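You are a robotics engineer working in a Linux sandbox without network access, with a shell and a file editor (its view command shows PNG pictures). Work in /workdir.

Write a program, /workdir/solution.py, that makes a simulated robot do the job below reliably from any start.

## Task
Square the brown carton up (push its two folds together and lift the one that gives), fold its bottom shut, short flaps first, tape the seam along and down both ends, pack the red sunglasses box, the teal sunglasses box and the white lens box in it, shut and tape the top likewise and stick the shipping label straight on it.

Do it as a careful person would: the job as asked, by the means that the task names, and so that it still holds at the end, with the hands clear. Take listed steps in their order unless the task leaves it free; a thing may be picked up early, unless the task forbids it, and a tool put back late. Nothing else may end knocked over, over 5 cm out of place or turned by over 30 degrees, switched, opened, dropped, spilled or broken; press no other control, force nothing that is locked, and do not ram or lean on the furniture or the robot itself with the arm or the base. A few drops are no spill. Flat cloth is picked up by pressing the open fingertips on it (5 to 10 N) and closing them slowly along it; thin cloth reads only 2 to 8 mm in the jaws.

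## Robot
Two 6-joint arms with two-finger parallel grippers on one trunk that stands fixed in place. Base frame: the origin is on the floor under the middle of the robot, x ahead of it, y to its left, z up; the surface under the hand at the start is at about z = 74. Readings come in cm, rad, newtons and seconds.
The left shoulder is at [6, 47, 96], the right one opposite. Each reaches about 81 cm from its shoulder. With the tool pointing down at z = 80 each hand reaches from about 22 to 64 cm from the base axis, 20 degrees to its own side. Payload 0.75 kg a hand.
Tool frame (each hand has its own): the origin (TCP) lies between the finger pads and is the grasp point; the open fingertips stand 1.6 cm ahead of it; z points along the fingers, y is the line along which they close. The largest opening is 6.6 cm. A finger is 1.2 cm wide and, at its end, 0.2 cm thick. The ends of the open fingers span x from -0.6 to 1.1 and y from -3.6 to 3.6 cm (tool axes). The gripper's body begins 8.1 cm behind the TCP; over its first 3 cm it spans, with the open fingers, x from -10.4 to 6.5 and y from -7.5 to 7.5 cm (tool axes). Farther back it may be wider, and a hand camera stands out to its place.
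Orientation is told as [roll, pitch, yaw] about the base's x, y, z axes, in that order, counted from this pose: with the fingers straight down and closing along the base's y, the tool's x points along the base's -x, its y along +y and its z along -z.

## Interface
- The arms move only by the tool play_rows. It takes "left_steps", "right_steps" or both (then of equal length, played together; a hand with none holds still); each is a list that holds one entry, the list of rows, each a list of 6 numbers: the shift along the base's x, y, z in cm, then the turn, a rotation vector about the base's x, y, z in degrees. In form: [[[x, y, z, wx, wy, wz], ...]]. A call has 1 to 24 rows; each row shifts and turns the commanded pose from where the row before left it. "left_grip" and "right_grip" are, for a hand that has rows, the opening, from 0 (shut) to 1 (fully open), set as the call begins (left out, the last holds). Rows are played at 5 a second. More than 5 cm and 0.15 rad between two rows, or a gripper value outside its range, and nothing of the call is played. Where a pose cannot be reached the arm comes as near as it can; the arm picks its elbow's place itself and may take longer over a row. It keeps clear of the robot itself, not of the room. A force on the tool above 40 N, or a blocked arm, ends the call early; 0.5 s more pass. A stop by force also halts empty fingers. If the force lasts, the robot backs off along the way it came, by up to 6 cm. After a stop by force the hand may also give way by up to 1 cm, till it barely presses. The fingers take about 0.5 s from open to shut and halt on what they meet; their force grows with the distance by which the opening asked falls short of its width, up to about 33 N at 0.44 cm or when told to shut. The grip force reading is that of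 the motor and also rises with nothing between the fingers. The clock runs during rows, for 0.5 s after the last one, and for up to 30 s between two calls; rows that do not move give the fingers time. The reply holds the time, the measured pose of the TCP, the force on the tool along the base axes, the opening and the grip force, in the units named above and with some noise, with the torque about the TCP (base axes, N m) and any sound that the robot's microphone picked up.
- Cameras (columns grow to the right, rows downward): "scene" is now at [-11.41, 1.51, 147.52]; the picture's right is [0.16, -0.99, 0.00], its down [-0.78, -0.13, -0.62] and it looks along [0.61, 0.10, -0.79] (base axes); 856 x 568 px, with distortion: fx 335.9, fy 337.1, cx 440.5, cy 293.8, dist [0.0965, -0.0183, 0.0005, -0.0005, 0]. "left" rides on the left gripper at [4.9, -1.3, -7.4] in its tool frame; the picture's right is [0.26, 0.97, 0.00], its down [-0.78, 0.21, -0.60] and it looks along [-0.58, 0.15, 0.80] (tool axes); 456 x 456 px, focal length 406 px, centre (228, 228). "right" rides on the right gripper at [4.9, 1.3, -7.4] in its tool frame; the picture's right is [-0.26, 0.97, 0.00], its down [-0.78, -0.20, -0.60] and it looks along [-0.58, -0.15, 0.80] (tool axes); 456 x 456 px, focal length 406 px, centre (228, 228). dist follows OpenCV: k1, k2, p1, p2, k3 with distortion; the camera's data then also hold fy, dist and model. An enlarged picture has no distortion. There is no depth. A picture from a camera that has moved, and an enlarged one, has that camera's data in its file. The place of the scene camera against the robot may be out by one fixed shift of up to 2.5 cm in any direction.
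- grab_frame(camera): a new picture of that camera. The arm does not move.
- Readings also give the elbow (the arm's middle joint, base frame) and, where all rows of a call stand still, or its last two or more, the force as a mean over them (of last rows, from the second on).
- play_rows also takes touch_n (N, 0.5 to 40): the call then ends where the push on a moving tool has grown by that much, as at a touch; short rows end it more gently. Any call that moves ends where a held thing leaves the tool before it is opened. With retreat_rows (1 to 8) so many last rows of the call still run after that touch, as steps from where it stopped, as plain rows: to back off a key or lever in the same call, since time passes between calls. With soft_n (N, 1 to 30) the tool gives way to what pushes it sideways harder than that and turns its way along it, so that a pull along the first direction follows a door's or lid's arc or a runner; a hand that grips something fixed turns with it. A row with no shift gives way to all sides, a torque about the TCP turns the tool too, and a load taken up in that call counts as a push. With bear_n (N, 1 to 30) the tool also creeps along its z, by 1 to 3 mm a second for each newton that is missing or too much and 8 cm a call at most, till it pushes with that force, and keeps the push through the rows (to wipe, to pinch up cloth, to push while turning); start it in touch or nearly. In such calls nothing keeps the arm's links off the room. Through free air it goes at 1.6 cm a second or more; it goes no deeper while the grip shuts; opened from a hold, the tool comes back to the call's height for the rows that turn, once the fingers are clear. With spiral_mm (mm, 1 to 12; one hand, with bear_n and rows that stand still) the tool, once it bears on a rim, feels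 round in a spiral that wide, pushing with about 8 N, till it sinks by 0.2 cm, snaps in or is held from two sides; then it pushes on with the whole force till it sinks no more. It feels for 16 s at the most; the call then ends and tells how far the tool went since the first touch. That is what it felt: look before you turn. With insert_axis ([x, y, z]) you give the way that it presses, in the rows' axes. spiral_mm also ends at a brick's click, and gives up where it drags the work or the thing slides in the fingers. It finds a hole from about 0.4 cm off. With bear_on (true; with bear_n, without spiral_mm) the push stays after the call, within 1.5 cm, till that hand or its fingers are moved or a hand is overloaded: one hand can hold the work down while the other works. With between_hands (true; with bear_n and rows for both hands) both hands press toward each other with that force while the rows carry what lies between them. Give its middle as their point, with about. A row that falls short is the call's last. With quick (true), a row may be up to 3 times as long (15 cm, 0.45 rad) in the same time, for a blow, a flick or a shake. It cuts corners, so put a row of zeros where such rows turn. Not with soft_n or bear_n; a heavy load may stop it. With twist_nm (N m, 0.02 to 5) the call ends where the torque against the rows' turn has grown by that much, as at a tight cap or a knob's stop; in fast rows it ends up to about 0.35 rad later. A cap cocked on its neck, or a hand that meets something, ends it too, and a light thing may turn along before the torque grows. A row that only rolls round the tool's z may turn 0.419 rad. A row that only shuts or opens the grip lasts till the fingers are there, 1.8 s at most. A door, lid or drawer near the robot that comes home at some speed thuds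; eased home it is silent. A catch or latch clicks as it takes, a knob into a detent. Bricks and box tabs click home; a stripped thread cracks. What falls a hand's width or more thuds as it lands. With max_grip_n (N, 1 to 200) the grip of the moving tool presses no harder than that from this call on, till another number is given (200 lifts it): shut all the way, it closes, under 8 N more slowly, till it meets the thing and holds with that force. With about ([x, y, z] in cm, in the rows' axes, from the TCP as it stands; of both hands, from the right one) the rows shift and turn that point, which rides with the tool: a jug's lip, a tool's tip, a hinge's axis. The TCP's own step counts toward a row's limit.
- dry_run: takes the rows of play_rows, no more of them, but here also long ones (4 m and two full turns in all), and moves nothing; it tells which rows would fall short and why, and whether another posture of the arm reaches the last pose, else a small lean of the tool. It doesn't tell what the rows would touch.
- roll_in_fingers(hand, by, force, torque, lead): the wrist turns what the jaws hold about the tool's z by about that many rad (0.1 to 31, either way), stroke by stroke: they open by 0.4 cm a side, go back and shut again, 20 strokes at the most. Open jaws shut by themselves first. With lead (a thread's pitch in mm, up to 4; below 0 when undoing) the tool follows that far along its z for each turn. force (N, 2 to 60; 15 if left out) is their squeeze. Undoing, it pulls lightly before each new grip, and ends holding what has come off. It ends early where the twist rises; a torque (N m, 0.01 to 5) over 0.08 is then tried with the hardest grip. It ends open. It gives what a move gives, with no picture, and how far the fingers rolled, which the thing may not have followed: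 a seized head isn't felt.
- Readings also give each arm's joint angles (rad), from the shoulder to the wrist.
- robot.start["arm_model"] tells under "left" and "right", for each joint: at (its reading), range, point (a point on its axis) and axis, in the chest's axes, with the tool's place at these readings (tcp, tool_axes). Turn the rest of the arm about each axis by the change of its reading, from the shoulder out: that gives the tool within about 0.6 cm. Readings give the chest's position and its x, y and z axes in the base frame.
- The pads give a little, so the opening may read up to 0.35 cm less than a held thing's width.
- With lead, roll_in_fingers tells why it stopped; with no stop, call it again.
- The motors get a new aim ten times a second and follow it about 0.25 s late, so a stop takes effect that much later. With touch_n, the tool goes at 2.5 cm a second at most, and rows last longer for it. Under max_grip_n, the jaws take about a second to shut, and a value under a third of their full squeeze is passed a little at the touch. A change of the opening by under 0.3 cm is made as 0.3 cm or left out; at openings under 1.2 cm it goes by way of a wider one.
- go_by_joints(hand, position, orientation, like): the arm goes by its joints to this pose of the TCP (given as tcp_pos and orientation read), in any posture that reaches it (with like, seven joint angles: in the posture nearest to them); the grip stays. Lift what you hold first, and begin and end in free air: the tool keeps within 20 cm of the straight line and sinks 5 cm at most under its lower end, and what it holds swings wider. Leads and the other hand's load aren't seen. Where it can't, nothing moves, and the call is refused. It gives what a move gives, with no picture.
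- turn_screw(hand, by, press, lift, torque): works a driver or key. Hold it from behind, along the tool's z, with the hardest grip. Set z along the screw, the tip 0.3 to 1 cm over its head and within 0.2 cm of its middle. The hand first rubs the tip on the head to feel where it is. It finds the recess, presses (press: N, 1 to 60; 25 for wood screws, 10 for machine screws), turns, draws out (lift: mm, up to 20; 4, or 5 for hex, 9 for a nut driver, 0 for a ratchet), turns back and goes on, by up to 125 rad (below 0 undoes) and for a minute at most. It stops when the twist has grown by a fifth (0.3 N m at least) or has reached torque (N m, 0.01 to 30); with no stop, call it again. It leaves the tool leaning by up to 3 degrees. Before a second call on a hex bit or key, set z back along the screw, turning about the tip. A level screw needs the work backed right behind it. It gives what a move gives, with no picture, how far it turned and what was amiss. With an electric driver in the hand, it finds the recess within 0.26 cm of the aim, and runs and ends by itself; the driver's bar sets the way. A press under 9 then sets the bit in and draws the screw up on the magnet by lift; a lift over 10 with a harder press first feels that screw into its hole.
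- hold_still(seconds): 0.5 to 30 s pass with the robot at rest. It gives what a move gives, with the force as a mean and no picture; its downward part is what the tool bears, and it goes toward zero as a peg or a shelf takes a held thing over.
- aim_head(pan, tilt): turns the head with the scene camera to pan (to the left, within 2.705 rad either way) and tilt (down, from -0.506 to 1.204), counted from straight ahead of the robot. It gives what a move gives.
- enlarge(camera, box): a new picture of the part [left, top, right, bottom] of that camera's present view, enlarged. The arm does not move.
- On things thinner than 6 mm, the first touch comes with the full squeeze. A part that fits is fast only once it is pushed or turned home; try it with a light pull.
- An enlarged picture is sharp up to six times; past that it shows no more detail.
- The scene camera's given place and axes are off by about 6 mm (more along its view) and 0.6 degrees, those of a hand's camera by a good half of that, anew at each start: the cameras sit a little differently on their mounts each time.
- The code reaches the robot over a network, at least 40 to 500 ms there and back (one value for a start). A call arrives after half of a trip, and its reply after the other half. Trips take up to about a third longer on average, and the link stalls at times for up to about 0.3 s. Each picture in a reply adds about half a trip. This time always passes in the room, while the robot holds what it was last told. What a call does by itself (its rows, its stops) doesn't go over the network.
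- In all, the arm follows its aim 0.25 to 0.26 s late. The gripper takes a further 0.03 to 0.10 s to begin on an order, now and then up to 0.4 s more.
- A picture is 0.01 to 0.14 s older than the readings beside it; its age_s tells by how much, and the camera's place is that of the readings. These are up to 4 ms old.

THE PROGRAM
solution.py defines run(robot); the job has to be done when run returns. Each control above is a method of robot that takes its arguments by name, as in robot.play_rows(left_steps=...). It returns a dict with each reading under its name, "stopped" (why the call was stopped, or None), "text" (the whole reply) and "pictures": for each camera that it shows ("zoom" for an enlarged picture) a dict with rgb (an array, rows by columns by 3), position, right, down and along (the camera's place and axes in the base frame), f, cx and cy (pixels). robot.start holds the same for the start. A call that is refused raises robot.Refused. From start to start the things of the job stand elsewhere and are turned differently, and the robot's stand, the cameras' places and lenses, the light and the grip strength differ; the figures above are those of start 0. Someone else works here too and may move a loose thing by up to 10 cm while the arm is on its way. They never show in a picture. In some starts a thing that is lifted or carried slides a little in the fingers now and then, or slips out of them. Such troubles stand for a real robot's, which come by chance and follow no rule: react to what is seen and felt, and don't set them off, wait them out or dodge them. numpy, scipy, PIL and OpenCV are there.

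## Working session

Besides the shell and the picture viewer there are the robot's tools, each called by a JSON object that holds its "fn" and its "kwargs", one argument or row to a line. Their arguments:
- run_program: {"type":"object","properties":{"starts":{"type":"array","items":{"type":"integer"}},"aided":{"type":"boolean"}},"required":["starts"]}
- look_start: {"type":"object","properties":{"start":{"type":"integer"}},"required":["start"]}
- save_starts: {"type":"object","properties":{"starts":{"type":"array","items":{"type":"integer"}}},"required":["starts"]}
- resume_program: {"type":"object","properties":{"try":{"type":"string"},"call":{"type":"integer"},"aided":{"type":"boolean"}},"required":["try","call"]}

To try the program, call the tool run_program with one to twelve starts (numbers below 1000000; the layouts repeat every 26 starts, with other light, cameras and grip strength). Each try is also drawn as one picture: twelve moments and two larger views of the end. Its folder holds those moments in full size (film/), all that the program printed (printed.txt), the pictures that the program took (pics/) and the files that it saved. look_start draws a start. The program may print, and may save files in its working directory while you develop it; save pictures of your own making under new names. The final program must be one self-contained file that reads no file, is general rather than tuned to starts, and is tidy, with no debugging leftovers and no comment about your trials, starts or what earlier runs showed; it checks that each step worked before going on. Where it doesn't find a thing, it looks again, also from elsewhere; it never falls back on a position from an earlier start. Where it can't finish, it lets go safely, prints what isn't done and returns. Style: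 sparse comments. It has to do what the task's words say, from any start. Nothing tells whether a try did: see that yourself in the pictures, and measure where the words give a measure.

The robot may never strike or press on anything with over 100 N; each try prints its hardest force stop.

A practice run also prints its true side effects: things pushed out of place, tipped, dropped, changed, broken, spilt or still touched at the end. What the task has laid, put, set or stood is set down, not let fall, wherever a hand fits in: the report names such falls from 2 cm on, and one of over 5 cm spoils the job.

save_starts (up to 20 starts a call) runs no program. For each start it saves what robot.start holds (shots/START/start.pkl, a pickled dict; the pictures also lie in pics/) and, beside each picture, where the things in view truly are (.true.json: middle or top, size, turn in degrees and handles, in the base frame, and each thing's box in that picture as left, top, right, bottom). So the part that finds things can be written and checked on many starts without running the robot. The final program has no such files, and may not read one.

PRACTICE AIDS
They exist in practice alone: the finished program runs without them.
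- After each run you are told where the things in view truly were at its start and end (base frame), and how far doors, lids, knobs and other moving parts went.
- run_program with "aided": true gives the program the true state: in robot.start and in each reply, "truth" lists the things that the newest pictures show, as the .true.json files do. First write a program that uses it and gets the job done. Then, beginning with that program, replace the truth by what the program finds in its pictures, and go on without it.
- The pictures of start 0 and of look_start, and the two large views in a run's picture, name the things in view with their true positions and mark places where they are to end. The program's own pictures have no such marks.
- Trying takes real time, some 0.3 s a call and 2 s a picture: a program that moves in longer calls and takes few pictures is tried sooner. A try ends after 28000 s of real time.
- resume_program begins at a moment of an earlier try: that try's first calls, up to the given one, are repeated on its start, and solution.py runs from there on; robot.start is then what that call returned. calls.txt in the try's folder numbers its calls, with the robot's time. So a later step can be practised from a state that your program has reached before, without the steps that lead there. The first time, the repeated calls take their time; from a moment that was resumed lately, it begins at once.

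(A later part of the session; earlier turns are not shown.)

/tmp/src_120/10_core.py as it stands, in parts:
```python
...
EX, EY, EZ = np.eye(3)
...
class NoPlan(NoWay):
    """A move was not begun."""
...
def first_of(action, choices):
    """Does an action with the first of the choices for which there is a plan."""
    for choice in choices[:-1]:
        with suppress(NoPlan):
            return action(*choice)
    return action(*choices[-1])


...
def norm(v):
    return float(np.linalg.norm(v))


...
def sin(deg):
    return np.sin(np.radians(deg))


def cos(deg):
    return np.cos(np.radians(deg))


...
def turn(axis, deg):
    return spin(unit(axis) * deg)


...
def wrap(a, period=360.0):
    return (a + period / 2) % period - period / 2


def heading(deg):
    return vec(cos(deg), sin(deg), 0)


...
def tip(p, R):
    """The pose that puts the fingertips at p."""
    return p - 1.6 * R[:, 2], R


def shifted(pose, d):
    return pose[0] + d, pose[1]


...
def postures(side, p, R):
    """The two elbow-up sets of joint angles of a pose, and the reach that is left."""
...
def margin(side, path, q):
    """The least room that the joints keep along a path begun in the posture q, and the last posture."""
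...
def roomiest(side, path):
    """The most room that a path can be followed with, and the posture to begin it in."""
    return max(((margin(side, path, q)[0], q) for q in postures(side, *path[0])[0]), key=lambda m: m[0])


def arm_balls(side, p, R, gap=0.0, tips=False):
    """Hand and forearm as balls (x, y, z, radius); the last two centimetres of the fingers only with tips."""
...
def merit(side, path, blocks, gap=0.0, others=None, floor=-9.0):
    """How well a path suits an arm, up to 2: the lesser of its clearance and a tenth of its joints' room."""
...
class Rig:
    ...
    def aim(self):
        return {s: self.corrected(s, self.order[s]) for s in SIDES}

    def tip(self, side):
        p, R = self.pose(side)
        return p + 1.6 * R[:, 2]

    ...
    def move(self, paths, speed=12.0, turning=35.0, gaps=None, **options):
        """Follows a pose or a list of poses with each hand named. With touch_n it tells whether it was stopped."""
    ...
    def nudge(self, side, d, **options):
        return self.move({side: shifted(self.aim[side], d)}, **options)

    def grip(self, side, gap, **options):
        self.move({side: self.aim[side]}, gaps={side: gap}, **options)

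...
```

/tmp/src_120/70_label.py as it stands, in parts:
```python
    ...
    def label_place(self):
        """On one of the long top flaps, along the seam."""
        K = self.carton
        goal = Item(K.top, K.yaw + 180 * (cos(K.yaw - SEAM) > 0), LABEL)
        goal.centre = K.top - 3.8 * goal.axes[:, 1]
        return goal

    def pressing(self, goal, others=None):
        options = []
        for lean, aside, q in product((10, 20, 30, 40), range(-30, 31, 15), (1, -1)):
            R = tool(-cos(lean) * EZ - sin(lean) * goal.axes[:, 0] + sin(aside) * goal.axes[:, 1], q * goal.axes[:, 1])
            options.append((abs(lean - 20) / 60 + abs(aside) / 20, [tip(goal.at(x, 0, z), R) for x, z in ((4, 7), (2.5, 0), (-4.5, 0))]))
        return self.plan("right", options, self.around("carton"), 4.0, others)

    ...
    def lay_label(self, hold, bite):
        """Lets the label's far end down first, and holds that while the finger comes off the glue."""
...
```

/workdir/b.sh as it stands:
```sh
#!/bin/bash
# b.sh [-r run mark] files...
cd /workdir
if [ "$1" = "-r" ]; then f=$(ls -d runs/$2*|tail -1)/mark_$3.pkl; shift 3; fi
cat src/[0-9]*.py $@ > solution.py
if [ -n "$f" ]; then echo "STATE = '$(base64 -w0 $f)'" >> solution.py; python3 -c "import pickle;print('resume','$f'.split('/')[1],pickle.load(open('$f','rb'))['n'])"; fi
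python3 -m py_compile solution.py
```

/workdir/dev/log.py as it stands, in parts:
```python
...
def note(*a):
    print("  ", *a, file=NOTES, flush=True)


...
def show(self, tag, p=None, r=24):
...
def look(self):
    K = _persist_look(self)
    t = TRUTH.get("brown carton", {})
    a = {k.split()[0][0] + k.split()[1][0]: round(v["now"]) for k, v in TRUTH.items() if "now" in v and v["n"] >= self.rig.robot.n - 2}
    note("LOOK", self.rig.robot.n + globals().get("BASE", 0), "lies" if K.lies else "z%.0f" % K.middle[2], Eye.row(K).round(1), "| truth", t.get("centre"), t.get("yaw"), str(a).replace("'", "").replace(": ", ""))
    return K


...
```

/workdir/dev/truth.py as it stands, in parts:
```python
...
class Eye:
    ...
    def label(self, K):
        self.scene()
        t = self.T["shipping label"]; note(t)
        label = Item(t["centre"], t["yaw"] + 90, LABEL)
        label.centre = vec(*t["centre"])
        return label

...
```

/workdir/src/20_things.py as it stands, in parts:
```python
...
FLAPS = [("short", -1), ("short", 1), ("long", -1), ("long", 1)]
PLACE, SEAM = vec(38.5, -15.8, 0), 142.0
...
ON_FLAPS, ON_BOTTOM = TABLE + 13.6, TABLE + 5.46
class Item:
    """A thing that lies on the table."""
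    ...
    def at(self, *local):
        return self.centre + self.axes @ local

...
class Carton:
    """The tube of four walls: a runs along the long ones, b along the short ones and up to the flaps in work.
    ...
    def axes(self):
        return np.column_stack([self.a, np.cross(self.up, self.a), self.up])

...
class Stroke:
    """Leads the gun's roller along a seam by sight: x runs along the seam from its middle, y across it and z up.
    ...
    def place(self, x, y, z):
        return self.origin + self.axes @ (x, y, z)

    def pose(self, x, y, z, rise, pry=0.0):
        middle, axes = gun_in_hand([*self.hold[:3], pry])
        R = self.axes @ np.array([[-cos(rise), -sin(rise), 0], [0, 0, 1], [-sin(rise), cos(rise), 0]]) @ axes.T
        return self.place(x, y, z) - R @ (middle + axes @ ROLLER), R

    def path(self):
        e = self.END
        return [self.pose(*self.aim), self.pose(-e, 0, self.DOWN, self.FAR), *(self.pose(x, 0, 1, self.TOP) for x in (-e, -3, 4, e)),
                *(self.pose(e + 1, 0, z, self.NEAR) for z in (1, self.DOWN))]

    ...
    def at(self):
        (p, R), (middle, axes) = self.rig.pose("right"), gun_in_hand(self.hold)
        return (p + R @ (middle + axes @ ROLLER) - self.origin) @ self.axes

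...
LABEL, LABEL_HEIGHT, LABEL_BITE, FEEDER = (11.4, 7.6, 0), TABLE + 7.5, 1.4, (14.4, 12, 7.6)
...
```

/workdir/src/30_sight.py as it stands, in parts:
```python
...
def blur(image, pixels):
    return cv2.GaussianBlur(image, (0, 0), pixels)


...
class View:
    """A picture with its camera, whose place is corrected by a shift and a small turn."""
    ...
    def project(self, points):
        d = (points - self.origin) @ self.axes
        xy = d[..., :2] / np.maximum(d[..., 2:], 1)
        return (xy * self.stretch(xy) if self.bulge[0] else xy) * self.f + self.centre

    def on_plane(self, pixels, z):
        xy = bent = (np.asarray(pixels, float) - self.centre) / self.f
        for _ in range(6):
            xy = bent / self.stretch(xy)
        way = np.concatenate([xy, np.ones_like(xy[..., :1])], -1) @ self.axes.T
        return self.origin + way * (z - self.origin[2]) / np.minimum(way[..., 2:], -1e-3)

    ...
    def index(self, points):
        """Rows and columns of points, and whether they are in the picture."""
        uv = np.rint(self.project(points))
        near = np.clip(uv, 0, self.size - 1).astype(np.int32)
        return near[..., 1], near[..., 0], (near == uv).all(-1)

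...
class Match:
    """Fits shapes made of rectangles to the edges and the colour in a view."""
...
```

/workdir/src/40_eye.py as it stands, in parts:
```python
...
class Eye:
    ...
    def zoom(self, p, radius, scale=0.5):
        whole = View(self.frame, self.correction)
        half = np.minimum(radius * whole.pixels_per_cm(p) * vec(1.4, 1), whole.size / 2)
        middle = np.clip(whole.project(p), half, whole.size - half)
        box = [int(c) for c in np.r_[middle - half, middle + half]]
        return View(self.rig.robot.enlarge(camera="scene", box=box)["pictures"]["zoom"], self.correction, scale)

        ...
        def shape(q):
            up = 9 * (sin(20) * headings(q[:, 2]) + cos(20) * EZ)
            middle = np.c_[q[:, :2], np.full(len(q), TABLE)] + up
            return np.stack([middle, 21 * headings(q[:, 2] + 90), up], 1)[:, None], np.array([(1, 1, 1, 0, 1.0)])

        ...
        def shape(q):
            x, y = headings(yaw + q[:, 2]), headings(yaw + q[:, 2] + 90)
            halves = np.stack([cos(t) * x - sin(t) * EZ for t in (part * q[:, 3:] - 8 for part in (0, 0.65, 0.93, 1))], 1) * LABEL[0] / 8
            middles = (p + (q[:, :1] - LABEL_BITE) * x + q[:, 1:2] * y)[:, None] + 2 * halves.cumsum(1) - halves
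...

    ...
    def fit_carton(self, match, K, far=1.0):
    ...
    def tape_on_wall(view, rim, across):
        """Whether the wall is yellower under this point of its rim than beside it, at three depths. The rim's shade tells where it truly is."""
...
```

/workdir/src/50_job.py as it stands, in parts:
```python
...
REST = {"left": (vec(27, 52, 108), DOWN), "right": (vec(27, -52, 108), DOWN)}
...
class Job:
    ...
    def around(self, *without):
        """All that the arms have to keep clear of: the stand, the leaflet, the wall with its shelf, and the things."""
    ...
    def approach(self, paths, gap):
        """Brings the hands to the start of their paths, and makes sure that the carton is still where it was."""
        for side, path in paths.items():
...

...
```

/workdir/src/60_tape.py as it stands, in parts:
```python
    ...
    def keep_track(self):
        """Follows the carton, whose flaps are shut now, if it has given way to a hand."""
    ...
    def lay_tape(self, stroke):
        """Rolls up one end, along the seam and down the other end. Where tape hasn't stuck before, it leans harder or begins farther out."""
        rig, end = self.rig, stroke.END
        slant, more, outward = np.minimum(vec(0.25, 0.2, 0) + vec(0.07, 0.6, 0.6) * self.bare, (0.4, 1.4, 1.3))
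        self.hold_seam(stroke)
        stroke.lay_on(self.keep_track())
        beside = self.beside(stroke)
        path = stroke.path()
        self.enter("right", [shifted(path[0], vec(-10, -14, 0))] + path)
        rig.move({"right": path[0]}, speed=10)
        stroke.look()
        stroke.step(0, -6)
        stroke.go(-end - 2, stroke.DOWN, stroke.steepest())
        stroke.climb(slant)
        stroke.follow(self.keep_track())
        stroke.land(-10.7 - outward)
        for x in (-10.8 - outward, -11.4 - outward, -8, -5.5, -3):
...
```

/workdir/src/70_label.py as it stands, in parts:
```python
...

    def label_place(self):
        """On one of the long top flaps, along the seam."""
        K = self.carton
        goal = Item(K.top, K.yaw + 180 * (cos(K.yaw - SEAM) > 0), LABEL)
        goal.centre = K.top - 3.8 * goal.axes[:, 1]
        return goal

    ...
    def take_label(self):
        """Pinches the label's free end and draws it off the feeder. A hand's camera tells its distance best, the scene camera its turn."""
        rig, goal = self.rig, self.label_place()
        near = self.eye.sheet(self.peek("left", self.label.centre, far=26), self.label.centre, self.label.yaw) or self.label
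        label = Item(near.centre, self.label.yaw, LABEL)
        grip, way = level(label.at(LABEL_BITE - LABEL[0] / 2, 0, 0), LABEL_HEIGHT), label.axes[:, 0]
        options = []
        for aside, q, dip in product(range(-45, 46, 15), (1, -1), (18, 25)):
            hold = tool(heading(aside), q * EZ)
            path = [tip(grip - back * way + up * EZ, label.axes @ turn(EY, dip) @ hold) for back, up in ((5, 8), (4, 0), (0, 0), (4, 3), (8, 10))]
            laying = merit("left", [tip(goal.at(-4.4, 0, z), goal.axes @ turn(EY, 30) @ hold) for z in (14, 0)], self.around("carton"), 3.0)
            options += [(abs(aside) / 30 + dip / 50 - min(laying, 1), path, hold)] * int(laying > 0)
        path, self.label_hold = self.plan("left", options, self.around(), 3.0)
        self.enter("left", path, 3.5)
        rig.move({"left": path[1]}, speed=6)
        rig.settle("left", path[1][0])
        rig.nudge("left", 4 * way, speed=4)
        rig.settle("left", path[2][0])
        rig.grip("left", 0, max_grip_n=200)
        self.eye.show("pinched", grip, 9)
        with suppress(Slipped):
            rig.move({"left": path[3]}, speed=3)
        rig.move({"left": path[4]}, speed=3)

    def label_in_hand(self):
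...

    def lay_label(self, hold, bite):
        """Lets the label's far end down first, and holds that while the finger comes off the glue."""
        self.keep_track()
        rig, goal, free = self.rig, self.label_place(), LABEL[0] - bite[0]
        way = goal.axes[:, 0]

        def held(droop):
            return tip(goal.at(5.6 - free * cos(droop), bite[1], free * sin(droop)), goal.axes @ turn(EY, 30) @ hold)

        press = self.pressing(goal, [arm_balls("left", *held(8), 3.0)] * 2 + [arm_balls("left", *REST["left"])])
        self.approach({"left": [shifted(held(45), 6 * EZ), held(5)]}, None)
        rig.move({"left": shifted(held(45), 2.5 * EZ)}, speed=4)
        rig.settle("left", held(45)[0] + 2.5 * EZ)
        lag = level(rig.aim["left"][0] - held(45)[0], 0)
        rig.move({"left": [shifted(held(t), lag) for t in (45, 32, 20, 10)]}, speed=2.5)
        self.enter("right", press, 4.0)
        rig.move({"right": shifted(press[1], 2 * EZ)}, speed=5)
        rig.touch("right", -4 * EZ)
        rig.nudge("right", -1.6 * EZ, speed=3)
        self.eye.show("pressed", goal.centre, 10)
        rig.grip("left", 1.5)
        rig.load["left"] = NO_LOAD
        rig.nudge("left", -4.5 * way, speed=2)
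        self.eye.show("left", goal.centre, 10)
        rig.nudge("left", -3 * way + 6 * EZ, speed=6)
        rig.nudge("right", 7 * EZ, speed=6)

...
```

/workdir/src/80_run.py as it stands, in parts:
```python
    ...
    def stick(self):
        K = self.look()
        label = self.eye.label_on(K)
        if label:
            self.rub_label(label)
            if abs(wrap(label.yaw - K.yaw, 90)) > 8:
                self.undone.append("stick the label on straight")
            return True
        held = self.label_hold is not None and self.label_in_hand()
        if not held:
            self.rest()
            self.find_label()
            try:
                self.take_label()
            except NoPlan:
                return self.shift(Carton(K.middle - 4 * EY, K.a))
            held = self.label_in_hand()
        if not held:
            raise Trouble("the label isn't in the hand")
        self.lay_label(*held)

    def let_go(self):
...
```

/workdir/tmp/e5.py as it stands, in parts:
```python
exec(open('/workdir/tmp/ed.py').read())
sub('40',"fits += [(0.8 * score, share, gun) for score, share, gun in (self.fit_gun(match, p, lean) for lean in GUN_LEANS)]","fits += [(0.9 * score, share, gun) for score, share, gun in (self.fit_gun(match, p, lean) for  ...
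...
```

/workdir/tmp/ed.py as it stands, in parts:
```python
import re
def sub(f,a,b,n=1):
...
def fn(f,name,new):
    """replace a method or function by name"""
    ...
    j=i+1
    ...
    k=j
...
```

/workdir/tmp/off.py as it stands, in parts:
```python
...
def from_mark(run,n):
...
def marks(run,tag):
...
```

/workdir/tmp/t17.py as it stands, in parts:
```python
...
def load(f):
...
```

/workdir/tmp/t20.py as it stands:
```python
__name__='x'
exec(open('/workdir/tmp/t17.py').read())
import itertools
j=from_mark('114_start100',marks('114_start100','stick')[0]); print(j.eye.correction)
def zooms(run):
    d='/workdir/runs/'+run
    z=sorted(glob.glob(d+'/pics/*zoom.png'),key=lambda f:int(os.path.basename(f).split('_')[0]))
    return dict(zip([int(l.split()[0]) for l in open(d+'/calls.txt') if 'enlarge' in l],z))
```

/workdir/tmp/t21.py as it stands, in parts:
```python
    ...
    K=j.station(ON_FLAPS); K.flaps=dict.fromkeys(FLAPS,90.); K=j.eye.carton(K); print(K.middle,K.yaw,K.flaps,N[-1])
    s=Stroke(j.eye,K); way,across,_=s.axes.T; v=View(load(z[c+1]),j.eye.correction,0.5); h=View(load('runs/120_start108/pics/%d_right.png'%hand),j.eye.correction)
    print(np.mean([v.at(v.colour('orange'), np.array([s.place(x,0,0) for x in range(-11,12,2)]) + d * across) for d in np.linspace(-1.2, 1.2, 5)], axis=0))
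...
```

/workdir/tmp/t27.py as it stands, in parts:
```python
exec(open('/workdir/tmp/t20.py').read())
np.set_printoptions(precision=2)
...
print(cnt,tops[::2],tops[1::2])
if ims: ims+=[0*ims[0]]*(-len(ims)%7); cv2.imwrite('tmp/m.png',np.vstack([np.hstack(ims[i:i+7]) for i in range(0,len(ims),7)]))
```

```bash
cd /workdir && cat > tmp/t28.py <<'EOF'
exec(open('/workdir/tmp/t20.py').read())
np.set_printoptions(precision=2)
d='runs/120_start108/pics/'
zs=sorted(int(os.path.basename(f).split('_')[0]) for f in glob.glob(d+'*zoom.png'))
ims=[]
for n in (669,689,839,974,1117,1256,1399,1881):
    z=[k for k in zs if k<n][-2]
    v=View(load(d+'%03d_zoom.png'%z),j.eye.correction*0,0.5)
    c=v.on_plane(np.array(v.rgb.shape[1::-1])/2,ON_FLAPS if n<1500 else ON_BOTTOM)
    K=Carton(c,heading(SEAM),EZ,90,dict.fromkeys(FLAPS,90.0))
    _,sh,K=j.eye.fit_carton(Match(v,K.middle,'brown',0.08,np.zeros(v.rgb.shape[:2],bool)),K)
    s=Stroke(j.eye,K); view=View(load(d+'%d_right.png'%n),scale=0.7); e=-12.36
    print(n,sh,K.middle,j.eye.tape_on_wall(view,s.place(e,0,0),s.axes[:,1]),N[-1])
    wall=s.place(e,0,0)+np.arange(-7.5,7.6,0.08)[:,None]*s.axes[:,1]+np.arange(4,-10,-0.08)[:,None,None]*EZ; r,cc,_=view.index(wall); im=view.rgb[r,cc].astype(np.uint8)[:,:,::-1].copy()
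    for k in (0,4,12,20): cv2.line(im,(0,int((N[-1][1]+k)*3.125)),(14,int((N[-1][1]+k)*3.125)),(0,255,0))
    ims.append(im)
cv2.imwrite('tmp/m.png',np.hstack(ims))
# return waypoints
for run in sorted(os.path.basename(d) for d in glob.glob('/workdir/runs/114_*')):
  for m in marks(run,'tidy')[:1]:
    j=from_mark(run,m); K=j.carton; s=Stroke(j.eye,K); gun,at=j.gun_place
    away=[shifted(s.pose(x,0,9,r),-a*EY) for x,r,a in ((8,52,0),(0,70,0),(-7,90,14))]
    old=[s.pose(x,0,9,r) for x,r in ((8,52),(0,70),(-12,90))]
    q=roomiest('right',s.path())[1]
    print(run,round(j.near),K.middle,'new',round(margin('right',s.path()+away,q)[0],1),'old',round(margin('right',s.path()+old,q)[0],1),'plain',round(margin('right',s.path(),q)[0],1),away[-1][0],postures('right',*away[-1])[1])
EOF
python3 tmp/t28.py; sed -n 140,195p src/40_eye.py; grep -n "LABEL\|FEEDER" src/20_things.py src/10_core.py
```

```text
[ 0.5 -0.1  0.5 -0.1 -0.1  0.4]
669 0.6634982011129053 [ 35.08 -12.4   87.6 ] [ True  True  True] ('wall', 28, array([0.49, 0.47, 0.44], dtype=float32))
689 0.6730837807698486 [ 35.06 -12.47  87.6 ] [ True  True  True] ('wall', 28, array([0.52, 0.43, 0.45], dtype=float32))
839 0.6604491677239539 [ 35.05 -12.93  87.6 ] [ True  True  True] ('wall', 28, array([0.5 , 0.43, 0.45], dtype=float32))
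974 0.6683119515845979 [ 35.32 -13.58  87.6 ] [ True  True  True] ('wall', 28, array([0.47, 0.44, 0.45], dtype=float32))
1117 0.7271012136100493 [ 35.46 -14.19  87.6 ] [ True  True  True] ('wall', 28, array([0.51, 0.42, 0.43], dtype=float32))
1256 0.7050358840753223 [ 35.92 -14.54  87.6 ] [ True  True  True] ('wall', 28, array([0.46, 0.43, 0.45], dtype=float32))
1399 0.7041394594288889 [ 35.69 -14.64  87.6 ] [ True  True  True] ('wall', 30, array([0.44, 0.44, 0.44], dtype=float32))
1881 0.890987427603276 [ 36.69 -12.66  79.46] [ True  True  True] ('wall', 30, array([0.64, 0.44, 0.43], dtype=float32))
114_start100 20 [ 37.39 -16.56  87.6 ] new 34.4 old 34.4 plain 34.4 [ 45.68 -37.14 121.26] 10.430077075129859
114_start101 26 [ 37.78 -16.58  87.6 ] new 34.3 old 34.3 plain 34.3 [ 45.99 -37.26 121.26] 10.318988958498934
114_start102 20 [ 37.71 -16.54  87.6 ] new 37.7 old 37.7 plain 37.7 [ 46.5  -36.43 121.26] 9.412588764813691
114_start104 25 [ 36.95 -14.81  87.6 ] new 31.0 old 31.0 plain 31.0 [ 45.2  -35.45 121.26] 10.737591569844732
114_start105 24 [ 36.05 -12.82  87.6 ] new 30.3 old 30.3 plain 30.3 [ 44.62 -33.03 121.26] 10.678187064945106
114_start106 26 [ 38.05 -16.73  87.6 ] new 34.6 old 34.6 plain 34.6 [ 46.24 -37.42 121.26] 10.173061054171214
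114_start107 21 [ 36.79 -13.46  87.6 ] new 32.9 old 32.9 plain 32.9 [ 45.43 -33.56 121.26] 10.147843369494545
114_start96 24 [ 36.1  -15.06  87.6 ] new 31.6 old 31.6 plain 31.6 [ 44.38 -35.65 121.26] 11.194534105085289
114_start97 24 [ 36.34 -13.05  87.6 ] new 31.3 old 31.3 plain 31.3 [ 44.94 -33.23 121.26] 10.475927135954961
114_start98 25 [ 35.98 -10.63  87.6 ] new 29.2 old 29.2 plain 29.2 [ 44.83 -30.44 121.26] 10.05243677810848
114_start99 30 [ 39.66 -11.18  87.6 ] new 24.2 old 24.2 plain 24.2 [ 48.23 -31.39 121.26] 8.301253194339253
            seen *= distance(places, box) > 0
        if within:
            seen *= distance(places, within) < 0
        peaks = sum(k * ndimage.gaussian_filter(seen, width * size, mode="constant") for k, width in ((1, 0.7), (-0.7, 2.2)))
        tops = np.argwhere((peaks == ndimage.maximum_filter(peaks, int(2 * size))) & (peaks > max(0.08, 0.4 * peaks.max())))
        return [places[i, j] for i, j in sorted(tops, key=lambda t: -peaks[tuple(t)])[:8]]

    def sheet(self, view, p, yaw):
        view = self.closer(view, p, 11)
        match = Match(view, p, "white", 0.25, self.arms(view) & (view.origin[0] < 0))
        q, score, share = match.search(lambda q: box_panels(q, LABEL, p[2]), (p[0], p[1], yaw), (1.5, 1.5, 25), 1200)
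        label = Item(q, q[2], LABEL)
        label.centre[2] = p[2]
        note("sheet", q, score, share)
        return label if share > 0.55 and score > 20 else None

    def label_held(self, yaw):
        """Of a label that droops from the left hand: how far it is shifted along and across, and turned, from the usual hold."""
        p = self.rig.tip("left")

        def shape(q):
            x, y = headings(yaw + q[:, 2]), headings(yaw + q[:, 2] + 90)
            halves = np.stack([cos(t) * x - sin(t) * EZ for t in (part * q[:, 3:] - 8 for part in (0, 0.65, 0.93, 1))], 1) * LABEL[0] / 8
            middles = (p + (q[:, :1] - LABEL_BITE) * x + q[:, 1:2] * y)[:, None] + 2 * halves.cumsum(1) - halves
            across = np.broadcast_to(LABEL[1] / 2 * y[:, None], halves.shape)
            return np.stack([middles, halves, across], 2), np.array([(i == 0, i == 3, 1, 1, 1) for i in range(4)], float)

        view = self.zoom(p + 4 * heading(yaw), 13)
        q, score, share = Match(view, p, "white", 0.25, self.arms(view)).search(shape, (0, 0, 0, 23), (0.8, 0.8, 25, 3), 1500)
        note("in hand", q, score, share)
        return q[:3] if share > 0.55 and share * score > 8.8 else None

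    def label_on_feeder(self, view):
        """The white patch with the dark feeder round it."""
        cm, table = view.pixels_per_cm(view.on_plane(view.centre, LABEL_HEIGHT)), block((self.near + 40, self.edge - 60, TABLE), np.eye(3), (70, 120, 40))
        dark = blur(view.colour("black") * ~(self.arms(view) & view.whole), cm / 2) > 0.5
        beside = ndimage.distance_transform_edt(~dark) < 7 * cm
        spots = self.spots(view, view.colour("white") * beside, LABEL_HEIGHT, 8, within=table)
        return next(filter(None, (self.sheet(view, p, 0) for p in spots[:4])), None)

    def label_on(self, K):
        view = self.scene()
        spots = self.spots(view, view.colour("white"), K.top[2], 8, within=block(K.top, K.axes, (26, 19, 2)))
        return self.sheet(view, spots[0], K.yaw) if spots else None

    @staticmethod
    def hub_error(view, gun):
        """How far the red hub of a gun that lies on its side is seen from where it should be. Part of its rim is enough."""
        hub = gun.at(*GUN_PARTS[1][0])
        least, errors = 8 * view.pixels_per_cm(hub) ** 2, []
        red = blobs(opened(view.colour("red") > 0.5, 3), least)
        for ring in blobs(view.colour("orange") > 0.5, least) if not gun.roll else ():
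            hull = cv2.convexHull(ring.astype(np.int32))
            for patch in (p for p in red if cv2.pointPolygonTest(hull, tuple(filled(p)), False) > 0):
                rim = view.on_plane(cv2.convexHull(patch.astype(np.int32))[:, 0], TABLE + GUN[2])[:, :2]
                middle = least_squares(lambda c: np.hypot(*(rim - c).T) - GUN_HUB, rim.mean(0), loss="soft_l1", f_scale=0.1).x
src/20_things.py:279:LABEL, LABEL_HEIGHT, LABEL_BITE, FEEDER = (11.4, 7.6, 0), TABLE + 7.5, 1.4, (14.4, 12, 7.6)
src/20_things.py:280:LABEL_BALLS = np.array([(0, 0, 5.5, 3.8), (0, 0, 8.5, 3.8)])
```

```bash
cd /workdir && cat > tmp/t29.py <<'EOF'
exec(open('/workdir/tmp/t20.py').read())
np.set_printoptions(precision=2)
ims=[]
for run in sorted(os.path.basename(d) for d in glob.glob('/workdir/runs/11[34]_*')):
  for m in marks(run,'stick')[:1]:
    j=from_mark(run,m); z=zooms(run); L=j.label
    for k in [k for k in z if k>m][:4]:
        v=View(load(z[k]),j.eye.correction,0.5)
        c=v.on_plane(np.array(v.rgb.shape[1::-1])/2,LABEL_HEIGHT)
        if norm(c-L.centre)<3: break
    else: continue
    log=np.log(blur(v.rgb,1)+4); t=log[...,0]-log[...,2]
    f=lambda x,im:np.median(v.at(im,np.array([L.at(x,y,0) for y in range(-4,5)])))
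    print(run,np.array([f(x,t) for x in (5,6.5,7.2,8,10,11.2)]),np.array([f(x,log[...,1]) for x in (5,6.5,7.2,8,10,11.2)]))
    im=v.rgb.astype(np.uint8)[:,:,::-1].copy()
    for x in (7.2,11.2):
        for y in range(-4,5): cv2.circle(im,tuple(int(a) for a in v.project(L.at(x,y,0))),2,(0,255,0),-1)
    ims.append(cv2.resize(im,(220,220)))
ims+=[0*ims[0]]*(-len(ims)%6); cv2.imwrite('tmp/m.png',np.vstack([np.hstack(ims[i:i+6]) for i in range(0,len(ims),6)]))
EOF
python3 tmp/t29.py; sed -n '/def move/,/def travel/p' src/10_core.py
```

```text
[ 0.5 -0.1  0.5 -0.1 -0.1  0.4]
113_start84 [0.04 0.13 0.12 0.14 0.69 0.67] [5.32 4.6  4.6  4.61 5.25 5.28]
113_start85 [ 0.   -0.12 -0.11 -0.03  0.48  0.48] [5.42 4.55 4.55 4.59 5.21 5.2 ]
113_start87 [ 0.   -0.05 -0.05 -0.02  0.52  0.55] [5.4  4.48 4.48 4.51 5.2  5.14]
113_start88 [-0.   -0.05 -0.06 -0.04  0.51  0.51] [5.38 4.56 4.56 4.58 5.28 5.28]
113_start89 [ 0.01 -0.02 -0.02  0.23  0.56  0.55] [5.52 4.54 4.54 4.73 5.21 5.23]
113_start91 [ 0.01 -0.03 -0.03  0.01  0.54  0.54] [5.43 4.48 4.48 4.48 5.15 5.15]
113_start92 [ 0.01 -0.02 -0.03 -0.01  0.57  0.55] [5.31 4.54 4.53 4.55 5.21 5.25]
113_start93 [0.08 0.03 0.03 0.13 0.62 0.6 ] [5.36 4.38 4.39 4.44 5.06 5.09]
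113_start95 [0.03 0.01 0.01 0.06 0.59 0.58] [5.35 4.5  4.5  4.51 5.13 5.16]
114_start100 [ 0.03 -0.03 -0.03  0.03  0.56  0.56] [5.36 4.55 4.55 4.56 5.18 5.18]
114_start102 [ 0.06 -0.1  -0.09  0.21  0.54  0.51] [5.45 4.32 4.32 4.57 5.   5.04]
114_start105 [ 0.   -0.04 -0.04 -0.01  0.54  0.54] [5.38 4.53 4.51 4.54 5.22 5.22]
114_start106 [0.07 0.03 0.02 0.05 0.6  0.61] [5.21 4.36 4.36 4.39 5.07 5.06]
114_start107 [ 0.06 -0.08 -0.07 -0.03  0.5   0.53] [5.31 4.37 4.37 4.39 5.07 5.03]
114_start96 [ 0.   -0.11 -0.12 -0.09  0.48  0.48] [5.27 4.44 4.44 4.45 5.1  5.11]
114_start97 [-0.01 -0.16 -0.15 -0.11  0.41  0.41] [5.33 4.56 4.55 4.57 5.2  5.21]
114_start98 [-0.04 -0.1  -0.1   0.19  0.47  0.5 ] [5.48 4.44 4.44 4.67 5.1  5.07]
114_start99 [ 0.02 -0.1  -0.1  -0.04  0.51  0.51] [5.3  4.39 4.38 4.41 5.07 5.07]
    def move(self, paths, speed=12.0, turning=35.0, gaps=None, **options):
        """Follows a pose or a list of poses with each hand named. With touch_n it tells whether it was stopped."""
        paths = {s: p if isinstance(p, list) else [p] for s, p in paths.items()}
        rows, at = {s: [] for s in paths}, dict(self.order)
        for k in range(max(map(len, paths.values()))):
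            legs = {}
            for s, path in paths.items():
                p, R = self.corrected(s, within(s, *path[min(k, len(path) - 1)]), -1)
                legs[s], at[s] = np.r_[p - at[s][0], rotvec(R @ at[s][1].T)], (p, R)
            seconds = max(max(norm(d[:3]) / speed, norm(d[3:]) / turning) for d in legs.values())
            n = max(1, int(np.ceil(5 * seconds - 1e-6)))
            for s, d in legs.items():
                rows[s] += [(d / n).tolist()] * n
        for i in range(0, max(map(len, rows.values())), 24):
            call = {s + "_steps": [r[i:i + 24]] for s, r in rows.items()}
            call.update({s + "_grip": float(np.clip(g / OPEN, 0, 1)) for s, g in (gaps or {}).items()})
            self.state = self.robot.play_rows(**call, **options)
            stop, short = self.state["stopped"] or "", "out of reach" in self.state["text"]
            if "as much as was asked" in stop and not short:
                for s in paths:
                    (p, R), (q, S) = self.order[s], at[s]
                    t = (self.reading(s)[0] - p) @ (q - p) / (norm(q - p) ** 2 + 1e-9)
                    self.order[s] = p + t * (q - p), spin(t * rotvec(S @ R.T)) @ R
                self.lost.update(paths)
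                return True
            if stop:
                raise self.mishap(stop)
            if short:
                self.lose_track(paths)
                if any(norm(self.order[s][0] - at[s][0]) > 1.5 or norm(rotvec(self.order[s][1] @ at[s][1].T)) > 9 for s in paths):
                    raise Short("a pose is out of reach")
                return False
        self.order = at
        return False

    def lose_track(self, sides):
        self.order.update({s: self.reading(s) for s in sides})
        self.lost.update(sides)

    def mishap(self, why):
        """A stop resets the orders of both hands."""
        self.lose_track(SIDES)
        for side in SIDES:
            if "left the tool" in why and side + " hand" in why:
                self.load[side] = NO_LOAD
        return (Slipped if "left the tool" in why else Trouble if "force" in why else NoWay)(why)

    def nudge(self, side, d, **options):
        return self.move({side: shifted(self.aim[side], d)}, **options)

    def grip(self, side, gap, **options):
        self.move({side: self.aim[side]}, gaps={side: gap}, **options)

    def wait(self, seconds):
        self.state = self.robot.hold_still(seconds=seconds)

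    def settle(self, side, p):
        """Takes up the lag that the joints' friction leaves."""
        lag = p - self.pose(side)[0]
        if norm(lag) > 0.15:
            with suppress(Short):
                self.nudge(side, lag * min(1.0, 1.5 / norm(lag)), speed=4)

    def touch(self, side, d, newtons=7):
        """Feels along d. Friction can pass for a touch, so a firmer push has to stop at the same place. Gives the fingertips' place."""
        end, way, last, free = self.tip(side) + d, unit(d), None, self.force(side)
        for _ in range(12):
            left = (end - self.tip(side)) @ way
            if left < 0.1:
                return None
            try:
                stopped = self.nudge(side, (left + 0.6 + (last is not None)) * way, speed=2, touch_n=newtons + 5 * (last is not None))
            except Short:
                return None
            lag = (self.aim[side][0] - self.pose(side)[0]) @ way
            bearing = not stopped and lag > 1.2 and (free - self.force(side)) @ way > newtons + 3
            if bearing or last is not None and (self.tip(side) - last) @ way < 0.25:
                if not stopped:
                    self.nudge(side, -way * max(0, lag - 0.5), speed=4)
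                break
            if stopped or last is not None:
                last = self.tip(side)
        return self.tip(side)

    def hop(self, side, q, halvings=3):
        p, R = reached(side, q - self.offsets[side])
        like = np.radians(np.insert((q - self.offsets[side]) * SENSE[side], 2, 0))
        try:
            self.state = self.robot.go_by_joints(hand=side, position=p.tolist(), like=like.tolist(),
                                                 orientation=Rotation.from_matrix(R @ DOWN).as_euler("xyz").tolist())
        except self.robot.Refused as refusal:
            if not halvings:
                raise Trouble(str(refusal))
            self.hop(side, (self.joints(side) + q) / 2, halvings - 1)
            return self.hop(side, q, halvings - 1)
        if self.state["stopped"]:
            raise self.mishap(self.state["stopped"])
        self.order[side] = p, R
        self.lost.discard(side)

    def travel(self, side, path, blocks, gap=None):
```

```bash
cd /workdir && cat runs/120_start117/printed.txt; sed -n '/^def first_of/,/^$/p;/^def merit/,/^class /p' src/10_core.py src/20_things.py | head -80; sed -n '/    def travel/,$p' src/10_core.py
```

```text
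stick: stopped in row 8 (left hand): the arm was blocked (hand on something outside); the commanded pose is now the measured one
stick: a pose is out of reach
The carton is packed, taped and labelled.
def first_of(action, choices):
    """Does an action with the first of the choices for which there is a plan."""
    for choice in choices[:-1]:
        with suppress(NoPlan):
            return action(*choice)
    return action(*choices[-1])

def merit(side, path, blocks, gap=0.0, others=None, floor=-9.0):
    """How well a path suits an arm, up to 2: the lesser of its clearance and a tenth of its joints' room."""
    least = min(2.0, *(postures(side, p, R)[1] - 0.4 for p, R in path))
    for i, (p, R) in enumerate(path):
        if least < floor:
            return least
        other = None if others is None else others[min(i, len(others) - 1)]
        least = min(least, clearance(arm_balls(side, p, R, gap), blocks, other))
    return least if least < floor else min(least, roomiest(side, path)[0] / 10)


def choose(side, options, blocks, gap=0.0, others=None):
    """Of the options (cost, path, anything), the one whose merit exceeds its cost most; its merit comes first."""
    best, score = None, -np.inf
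    for option in sorted(options, key=lambda o: o[0]):
        if 2.0 - option[0] <= score:
            break
        m = merit(side, option[1], blocks, gap, others, score + option[0])
        if m - option[0] - 3 * (m < 0) > score:
            best, score = (m, *option[1:]), m - option[0] - 3 * (m < 0)
    return best


class Rig:
    def travel(self, side, path, blocks, gap=None):
        """Goes through free air to the first pose of a path, in a posture that can follow the whole of it."""
        for _ in range(2):
            try:
                return self.route(side, path, blocks, gap)
            except NoWay:
                q = self.joints(side)
                q[1:3] += max(0, 40 - q[2]) * vec(-0.6, 1)
                self.hop(side, np.clip(q, LIMITS[:, 0] + 8, LIMITS[:, 1] - 8))
        self.route(side, path, blocks, gap)

    def route(self, side, path, blocks, gap):
        other = self.balls(SIDES[side == "left"])

        def free(q):
            return clearance(self.balls(side, reached(side, q), gap, True), blocks, other)

        for _ in range(3):
            pose = self.pose(side)
            ways = [2.5 * way for way in (0 * EZ, EZ, -pose[1][:, 2])]
            rooms = [clearance(self.balls(side, shifted(pose, 2 * way), None, True), blocks, other) for way in ways]
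            if rooms[0] > 1.2 or max(rooms) < rooms[0] + 0.5:
                break
            self.nudge(side, ways[int(np.argmax(rooms))], speed=8)
        now = self.joints(side)
        room, goal = roomiest(side, path)
        for q in postures(side, *path[0])[0]:
            if q[4] * now[4] > 0 and margin(side, path, q)[0] >= min(room, 20):
                goal = q
        gap = self.gap(side) if gap is None else gap
        if gap < self.gap(side) - 0.3 or gap > self.gap(side) + 0.3 and free(now) > 1:
            self.grip(side, gap)

        def length(a, b):
            return np.abs((b - a) * [1.6, 1.6, 1.4, 1, 1, 0.8]).max() + 1e-6

        def rooms_along(route):
            for a, b in zip([now] + route, route):
                t = 0.0
                while t < 1:
                    room = free(a + t * (b - a))
                    yield room
                    t += np.clip(1.5 * room, 2, 7) / length(a, b)

        def raised(q, yaw, reach):
            return np.r_[yaw, postures(side, SHOULDER[side] + vec(reach, 0, 12), DOWN)[0][0][1:3], q[3:]]

        def lifted(q, height):
            p, R = reached(side, q)
            return min((q + wrap(c - q) for c in postures(side, p + height * EZ, R)[0]), key=lambda c: np.abs(c - q).sum())

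        routes = [[goal]] if goal[4] * now[4] > 0 else []
        for height in (4, 8) if routes else ():
            route = [lifted(now, height), lifted(goal, height), goal]
            routes += [route] * all((LIMITS[:, 0] + 3 < q).all() and (q < LIMITS[:, 1] - 3).all() for q in route)
        for reach in (42, 34, 26):
            up, down = raised(now, now[0], reach), raised(goal, goal[0], reach)
            if goal[4] * now[4] > 0:
                routes += [[down, goal], [up, goal], [up, down, goal]]
            routes += [[up, raised(now, now[0] / 3, reach), raised(goal, now[0] / 3, reach), down, goal]]
        needed = min(3.0, free(now) - 0.3, free(goal) - 0.3)
        dice, fixed, score, best = np.random.default_rng(0), len(routes), min(needed, 0), None
        for i in range(fixed + 200):
            if i >= fixed:
                via = np.linspace(now, goal, 5)[1:4:2] + dice.normal(size=(2, 6)) * (14, 12, 12, 25, 12, 25)
                routes.append([*np.clip(via, LIMITS[:, 0] + 8, LIMITS[:, 1] - 8), goal])
            least = needed
            for room in rooms_along(routes[i]):
                least = min(least, room)
                if least < score:
                    break
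            else:
                score, best = least, routes[i]
            if best and (score >= needed or i >= fixed - 1 and score > 1):
                break
        if not best:
            raise NoWay("no free way for the %s arm" % side)
        route, poses = best, []
        pace = dict(speed=10, turning=20) if len(self.load[side]) else dict(speed=24, turning=42)
        for a, b in zip([now] + route, route):
            if a[4] * b[4] > 0 and min(abs(a[4]), abs(b[4])) > 12:
                poses += [reached(side, q) for q in np.linspace(a, b, int(length(a, b) / 7) + 2)[1:]]
                continue
            if poses:
                self.move({side: poses}, **pace)
            poses = []
            self.hop(side, b)
        self.move({side: poses + [path[0]]}, **pace)
        if gap > self.gap(side) + 0.3:
            self.grip(side, gap)
        astray = not len(self.load[side]) and norm(self.reading(side)[0] - self.order[side][0]) > 2
        if (side in self.lost or astray) and free(goal) > 1.5:
            self.hop(side, goal)
```

```bash
cd /workdir && cat > /tmp/e.py <<'EOF'
exec(open('/workdir/tmp/ed.py').read())
fn('70','label_place','''    def label_places(self):
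        """On one of the long top flaps, along the seam; the handiest first."""
        K = self.carton
        yaw = K.yaw + 180 * (cos(K.yaw - SEAM) > 0)
        return [Item(K.top + aside * heading(yaw + 90), yaw + twist, LABEL) for twist, aside in product((0, 180), (-3.8, 3.8))]
''')
sub('70','rig, goal = self.rig, self.label_place()','rig, goal = self.rig, self.label_places()[0]')
sub('70','''        rig.grip("left", 0, max_grip_n=200)
        self.eye.show("pinched", grip, 9)
        with suppress(Slipped):
            rig.move({"left": path[3]}, speed=3)
        rig.move({"left": path[4]}, speed=3)
''','''        self.draw_label(path[3])
        rig.move({"left": path[4]}, speed=3)

    def draw_label(self, pose):
        """If the table shows where the feeder was, the fingers have caught its lip too: they put it back and take less."""
        rig, feeder = self.rig, np.array([self.label.at(7, y, 0) for y in range(-4, 5)])
        grey = self.eye.warmth(feeder)
        for _ in range(3):
            pinched = rig.aim["left"]
            rig.grip("left", 0, max_grip_n=200)
            with suppress(Slipped):
                rig.move({"left": pose}, speed=3)
            if self.eye.warmth(feeder) < grey + 0.3:
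                return
            rig.move({"left": pinched}, speed=3)
            rig.grip("left", 1.5)
            rig.nudge("left", -1.3 * self.label.axes[:, 0], speed=2)
''')
sub('70','''    def lay_label(self, hold, bite):''','''    def lay_label(self, goal, hold, bite):''')
sub('70','''        self.keep_track()
        rig, goal, free = self.rig, self.label_place(), LABEL[0] - bite[0]
        way = goal.axes[:, 0]
''','''        rig, way, free = self.rig, goal.axes[:, 0], LABEL[0] - bite[0]
''')
sub('70','''        press = self.pressing(goal, [arm_balls("left", *held(8), 3.0)] * 2 + [arm_balls("left", *REST["left"])])
        self.approach({"left": [shifted(held(45), 6 * EZ), held(5)]}, None)
''','''        path = [shifted(held(45), 6 * EZ), held(5)]
        if merit("left", path, self.around("carton")) < -0.7:
            raise NoPlan("the label can't be laid as it is held")
        press = self.pressing(goal, [arm_balls("left", *held(8), 3.0)] * 2 + [arm_balls("left", *REST["left"])])
        self.approach({"left": path}, None)
''')
sub('80','''        self.lay_label(*held)
''','''        self.keep_track()
        first_of(self.lay_label, [(goal, *held) for goal in self.label_places()])
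''')
sub('80','''            if abs(wrap(label.yaw - K.yaw, 90)) > 8:''','''            if abs(wrap(label.yaw - K.yaw, 90)) > 8 or (np.abs((label.centre - K.top) @ K.axes[:, :2]) > (7.5, 6)).any():''')
sub('40','''    def label_on(self, K):''','''    def warmth(self, points):
        """How much redder than blue these points look."""
        view = self.zoom(points.mean(0), 12)
        log = np.log(blur(view.rgb, 1) + 4)
        note("warmth", view.at(log[..., 0] - log[..., 2], points))
        return np.median(view.at(log[..., 0] - log[..., 2], points))

    def label_on(self, K):''')
EOF
python3 /tmp/e.py; grep -n "label_place" src/*.py dev/*.py; ./b.sh dev/log.py; cat > tmp/t30.py <<'EOF'
exec(open('/workdir/tmp/t20.py').read())
np.set_printoptions(precision=1,linewidth=200)
for run in sorted(os.path.basename(d) for d in glob.glob('/workdir/runs/11[34]_*')):
  for m in marks(run,'stick')[1:2]:
    j=from_mark(run,m); out=[]
    for tw in (0,-30,30,-60,60):
      r=[]
      for goal in j.label_places():
        hold=turn(EZ,-tw)@j.label_hold
        held=lambda d:tip(goal.at(5.6-10*cos(d),0,10*sin(d)),goal.axes@turn(EY,30)@hold)
        r.append(merit('left',[shifted(held(45),6*EZ),held(5)],j.around('carton')))
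      out.append(np.array(r))
    print(run,*out)
EOF
python3 tmp/t30.py; cat dev/drop.py; ls dev
```

```text
src/70_label.py:4:    def label_places(self):
src/70_label.py:19:        rig, goal = self.rig, self.label_places()[0]
src/80_run.py:241:        first_of(self.lay_label, [(goal, *held) for goal in self.label_places()])
[ 0.5 -0.1  0.5 -0.1 -0.1  0.4]
113_start84 [ -2.9  -0.7 -30.6 -28.1] [ -4.5  -3.2 -25.  -23.4] [ -1.6  -1.6 -33.  -29.7] [-11.9  -6.6 -17.4 -16.3] [ -3.8  -3.8 -31.9 -27.9]
113_start85 [ -1.7  -0.7 -31.6 -29. ] [ -4.5  -3.2 -25.9 -24.2] [ -1.6  -1.6 -34.1 -30.7] [-13.   -7.8 -18.2 -17.1] [ -3.8  -3.8 -33.  -28.9]
113_start87 [ -2.6  -0.7 -31.8 -29.3] [ -4.5  -3.2 -26.3 -24.6] [ -1.6  -1.6 -34.2 -30.9] [-12.8  -7.6 -18.6 -17.6] [ -3.8  -3.8 -33.  -29. ]
113_start88 [ -1.7  -0.7 -32.5 -30.5] [ -4.5  -3.2 -27.6 -26.5] [ -1.6  -1.6 -34.2 -31.4] [-11.1  -6.4 -20.4 -19.9] [ -3.8  -3.8 -32.4 -28.8]
113_start89 [ -1.5  -0.7 -33.4 -31.8] [ -4.5  -3.2 -29.  -28.3] [ -1.6  -1.6 -34.5 -32. ] [-10.   -5.8 -22.1 -22.1] [ -3.8  -3.8 -32.1 -28.9]
113_start91 [ -1.6  -1.6 -33.3 -30.2] [ -2.8  -0.7 -31.2 -28.9] [ -3.8  -3.8 -31.9 -28. ] [ -4.5  -3.2 -25.9 -24.5] [ -6.7  -6.7 -27.2 -22.9]
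113_start92 [ -1.8  -0.7 -31.5 -29.2] [ -4.5  -3.2 -26.1 -24.6] [ -1.6  -1.6 -33.7 -30.5] [-11.9  -6.8 -18.6 -17.7] [ -3.8  -3.8 -32.4 -28.5]
113_start93 [ -2.7  -0.7 -30.9 -28.7] [ -4.5  -3.2 -25.7 -24.4] [ -1.6  -1.6 -32.9 -29.9] [-10.7  -5.7 -18.3 -17.6] [ -3.8  -3.8 -31.4 -27.6]
113_start95 [ -2.1  -0.7 -31.9 -29.7] [ -4.5  -3.2 -26.7 -25.3] [ -1.6  -1.6 -33.9 -30.9] [-11.7  -6.7 -19.3 -18.5] [ -3.8  -3.8 -32.4 -28.6]
114_start100 [ -3.1  -0.7 -31.1 -28.6] [ -4.5  -3.2 -25.5 -23.8] [ -1.6  -1.6 -33.6 -30.3] [-12.5  -7.3 -17.8 -16.7] [ -3.8  -3.8 -32.5 -28.5]


def run(robot):
    j = Job(Logged(robot)); rig = j.rig
    j.persist(j.calibrate, 2); j.look(); j.find_gun(); j.find_label(); j.find_boxes()
    label = j.eye.sheet(j.peek("left", j.label.centre, far=26), j.label.centre, j.label.yaw); j.rest()
    note("LABEL", j.label.centre, label and label.centre, TRUTH.get("shipping label", {}).get("centre"))
    dice = np.random.default_rng(int(100 * rig.reading("left")[0][0] + j.label.centre[1]))
    def truth(tag):
        t = TRUTH.get("red tape gun", {}); g = j.items.get("gun")
        note(tag, rig.robot.n, g and (g.centre.round(1), round(g.yaw), g.roll), "| truth", t.get("centre"), t.get("yaw"), t.get("tilt"))
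    for trial in range(4):
        try:
            j.find_gun(); j.take_gun()
            s = Stroke(j.eye, j.station(ON_BOTTOM)); path = s.path(); via = shifted(path[0], vec(-10, -14, 0))
            qa, qb = rig.joints("right"), roomiest("right", [via] + path)[1]
            t = dice.uniform(0.35, 1)
            if qa[4] * qb[4] > 0 and t < 0.9:
                rig.move({"right": [reached("right", qa + u * (qb - qa)) for u in np.linspace(0, t, 12)[1:]]}, speed=10, turning=20)
            else:
                j.enter("right", [via] + path)
            rig.grip("right", OPEN); rig.load["right"] = np.zeros((0, 4)); note("DROP", t)
        except (Trouble, robot.Refused) as e:
            note("TROUBLE take", e); j.let_go()
        for _ in range(5):
            try:
                j.rest(); astray = j.gun_astray(); truth("SEEN")
                if not astray: break
                j.fetch_gun()
            except (Trouble, robot.Refused) as e:
                note("TROUBLE", rig.robot.n, e); j.let_go()
                if isinstance(e, NoWay) or "seen" in str(e): return
        else:
            return
d1.py
d2.py
drop.py
gun.py
lab.py
lab2.py
lab3.py
lab4.py
last2.py
log.py
main.py
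slide.py
t1.py
t10.py
t11.py
t12.py
t13.py
t14.py
t2.py
t3.py
t4.py
t5.py
t6.py
t7.py
t8.py
t9.py
truth.py
x.py
y.pyTraceback (most recent call last):
  File "/workdir/tmp/t30.py", line 9, in <module>
    hold=turn(EZ,-tw)@j.label_hold
         ~~~~~~~~~~~~^~~~~~~~~~~~~
ValueError: matmul: Input operand 1 does not have enough dimensions (has 0, gufunc core with signature (n?,k),(k,m?)->(n?,m?) requires 1)
```

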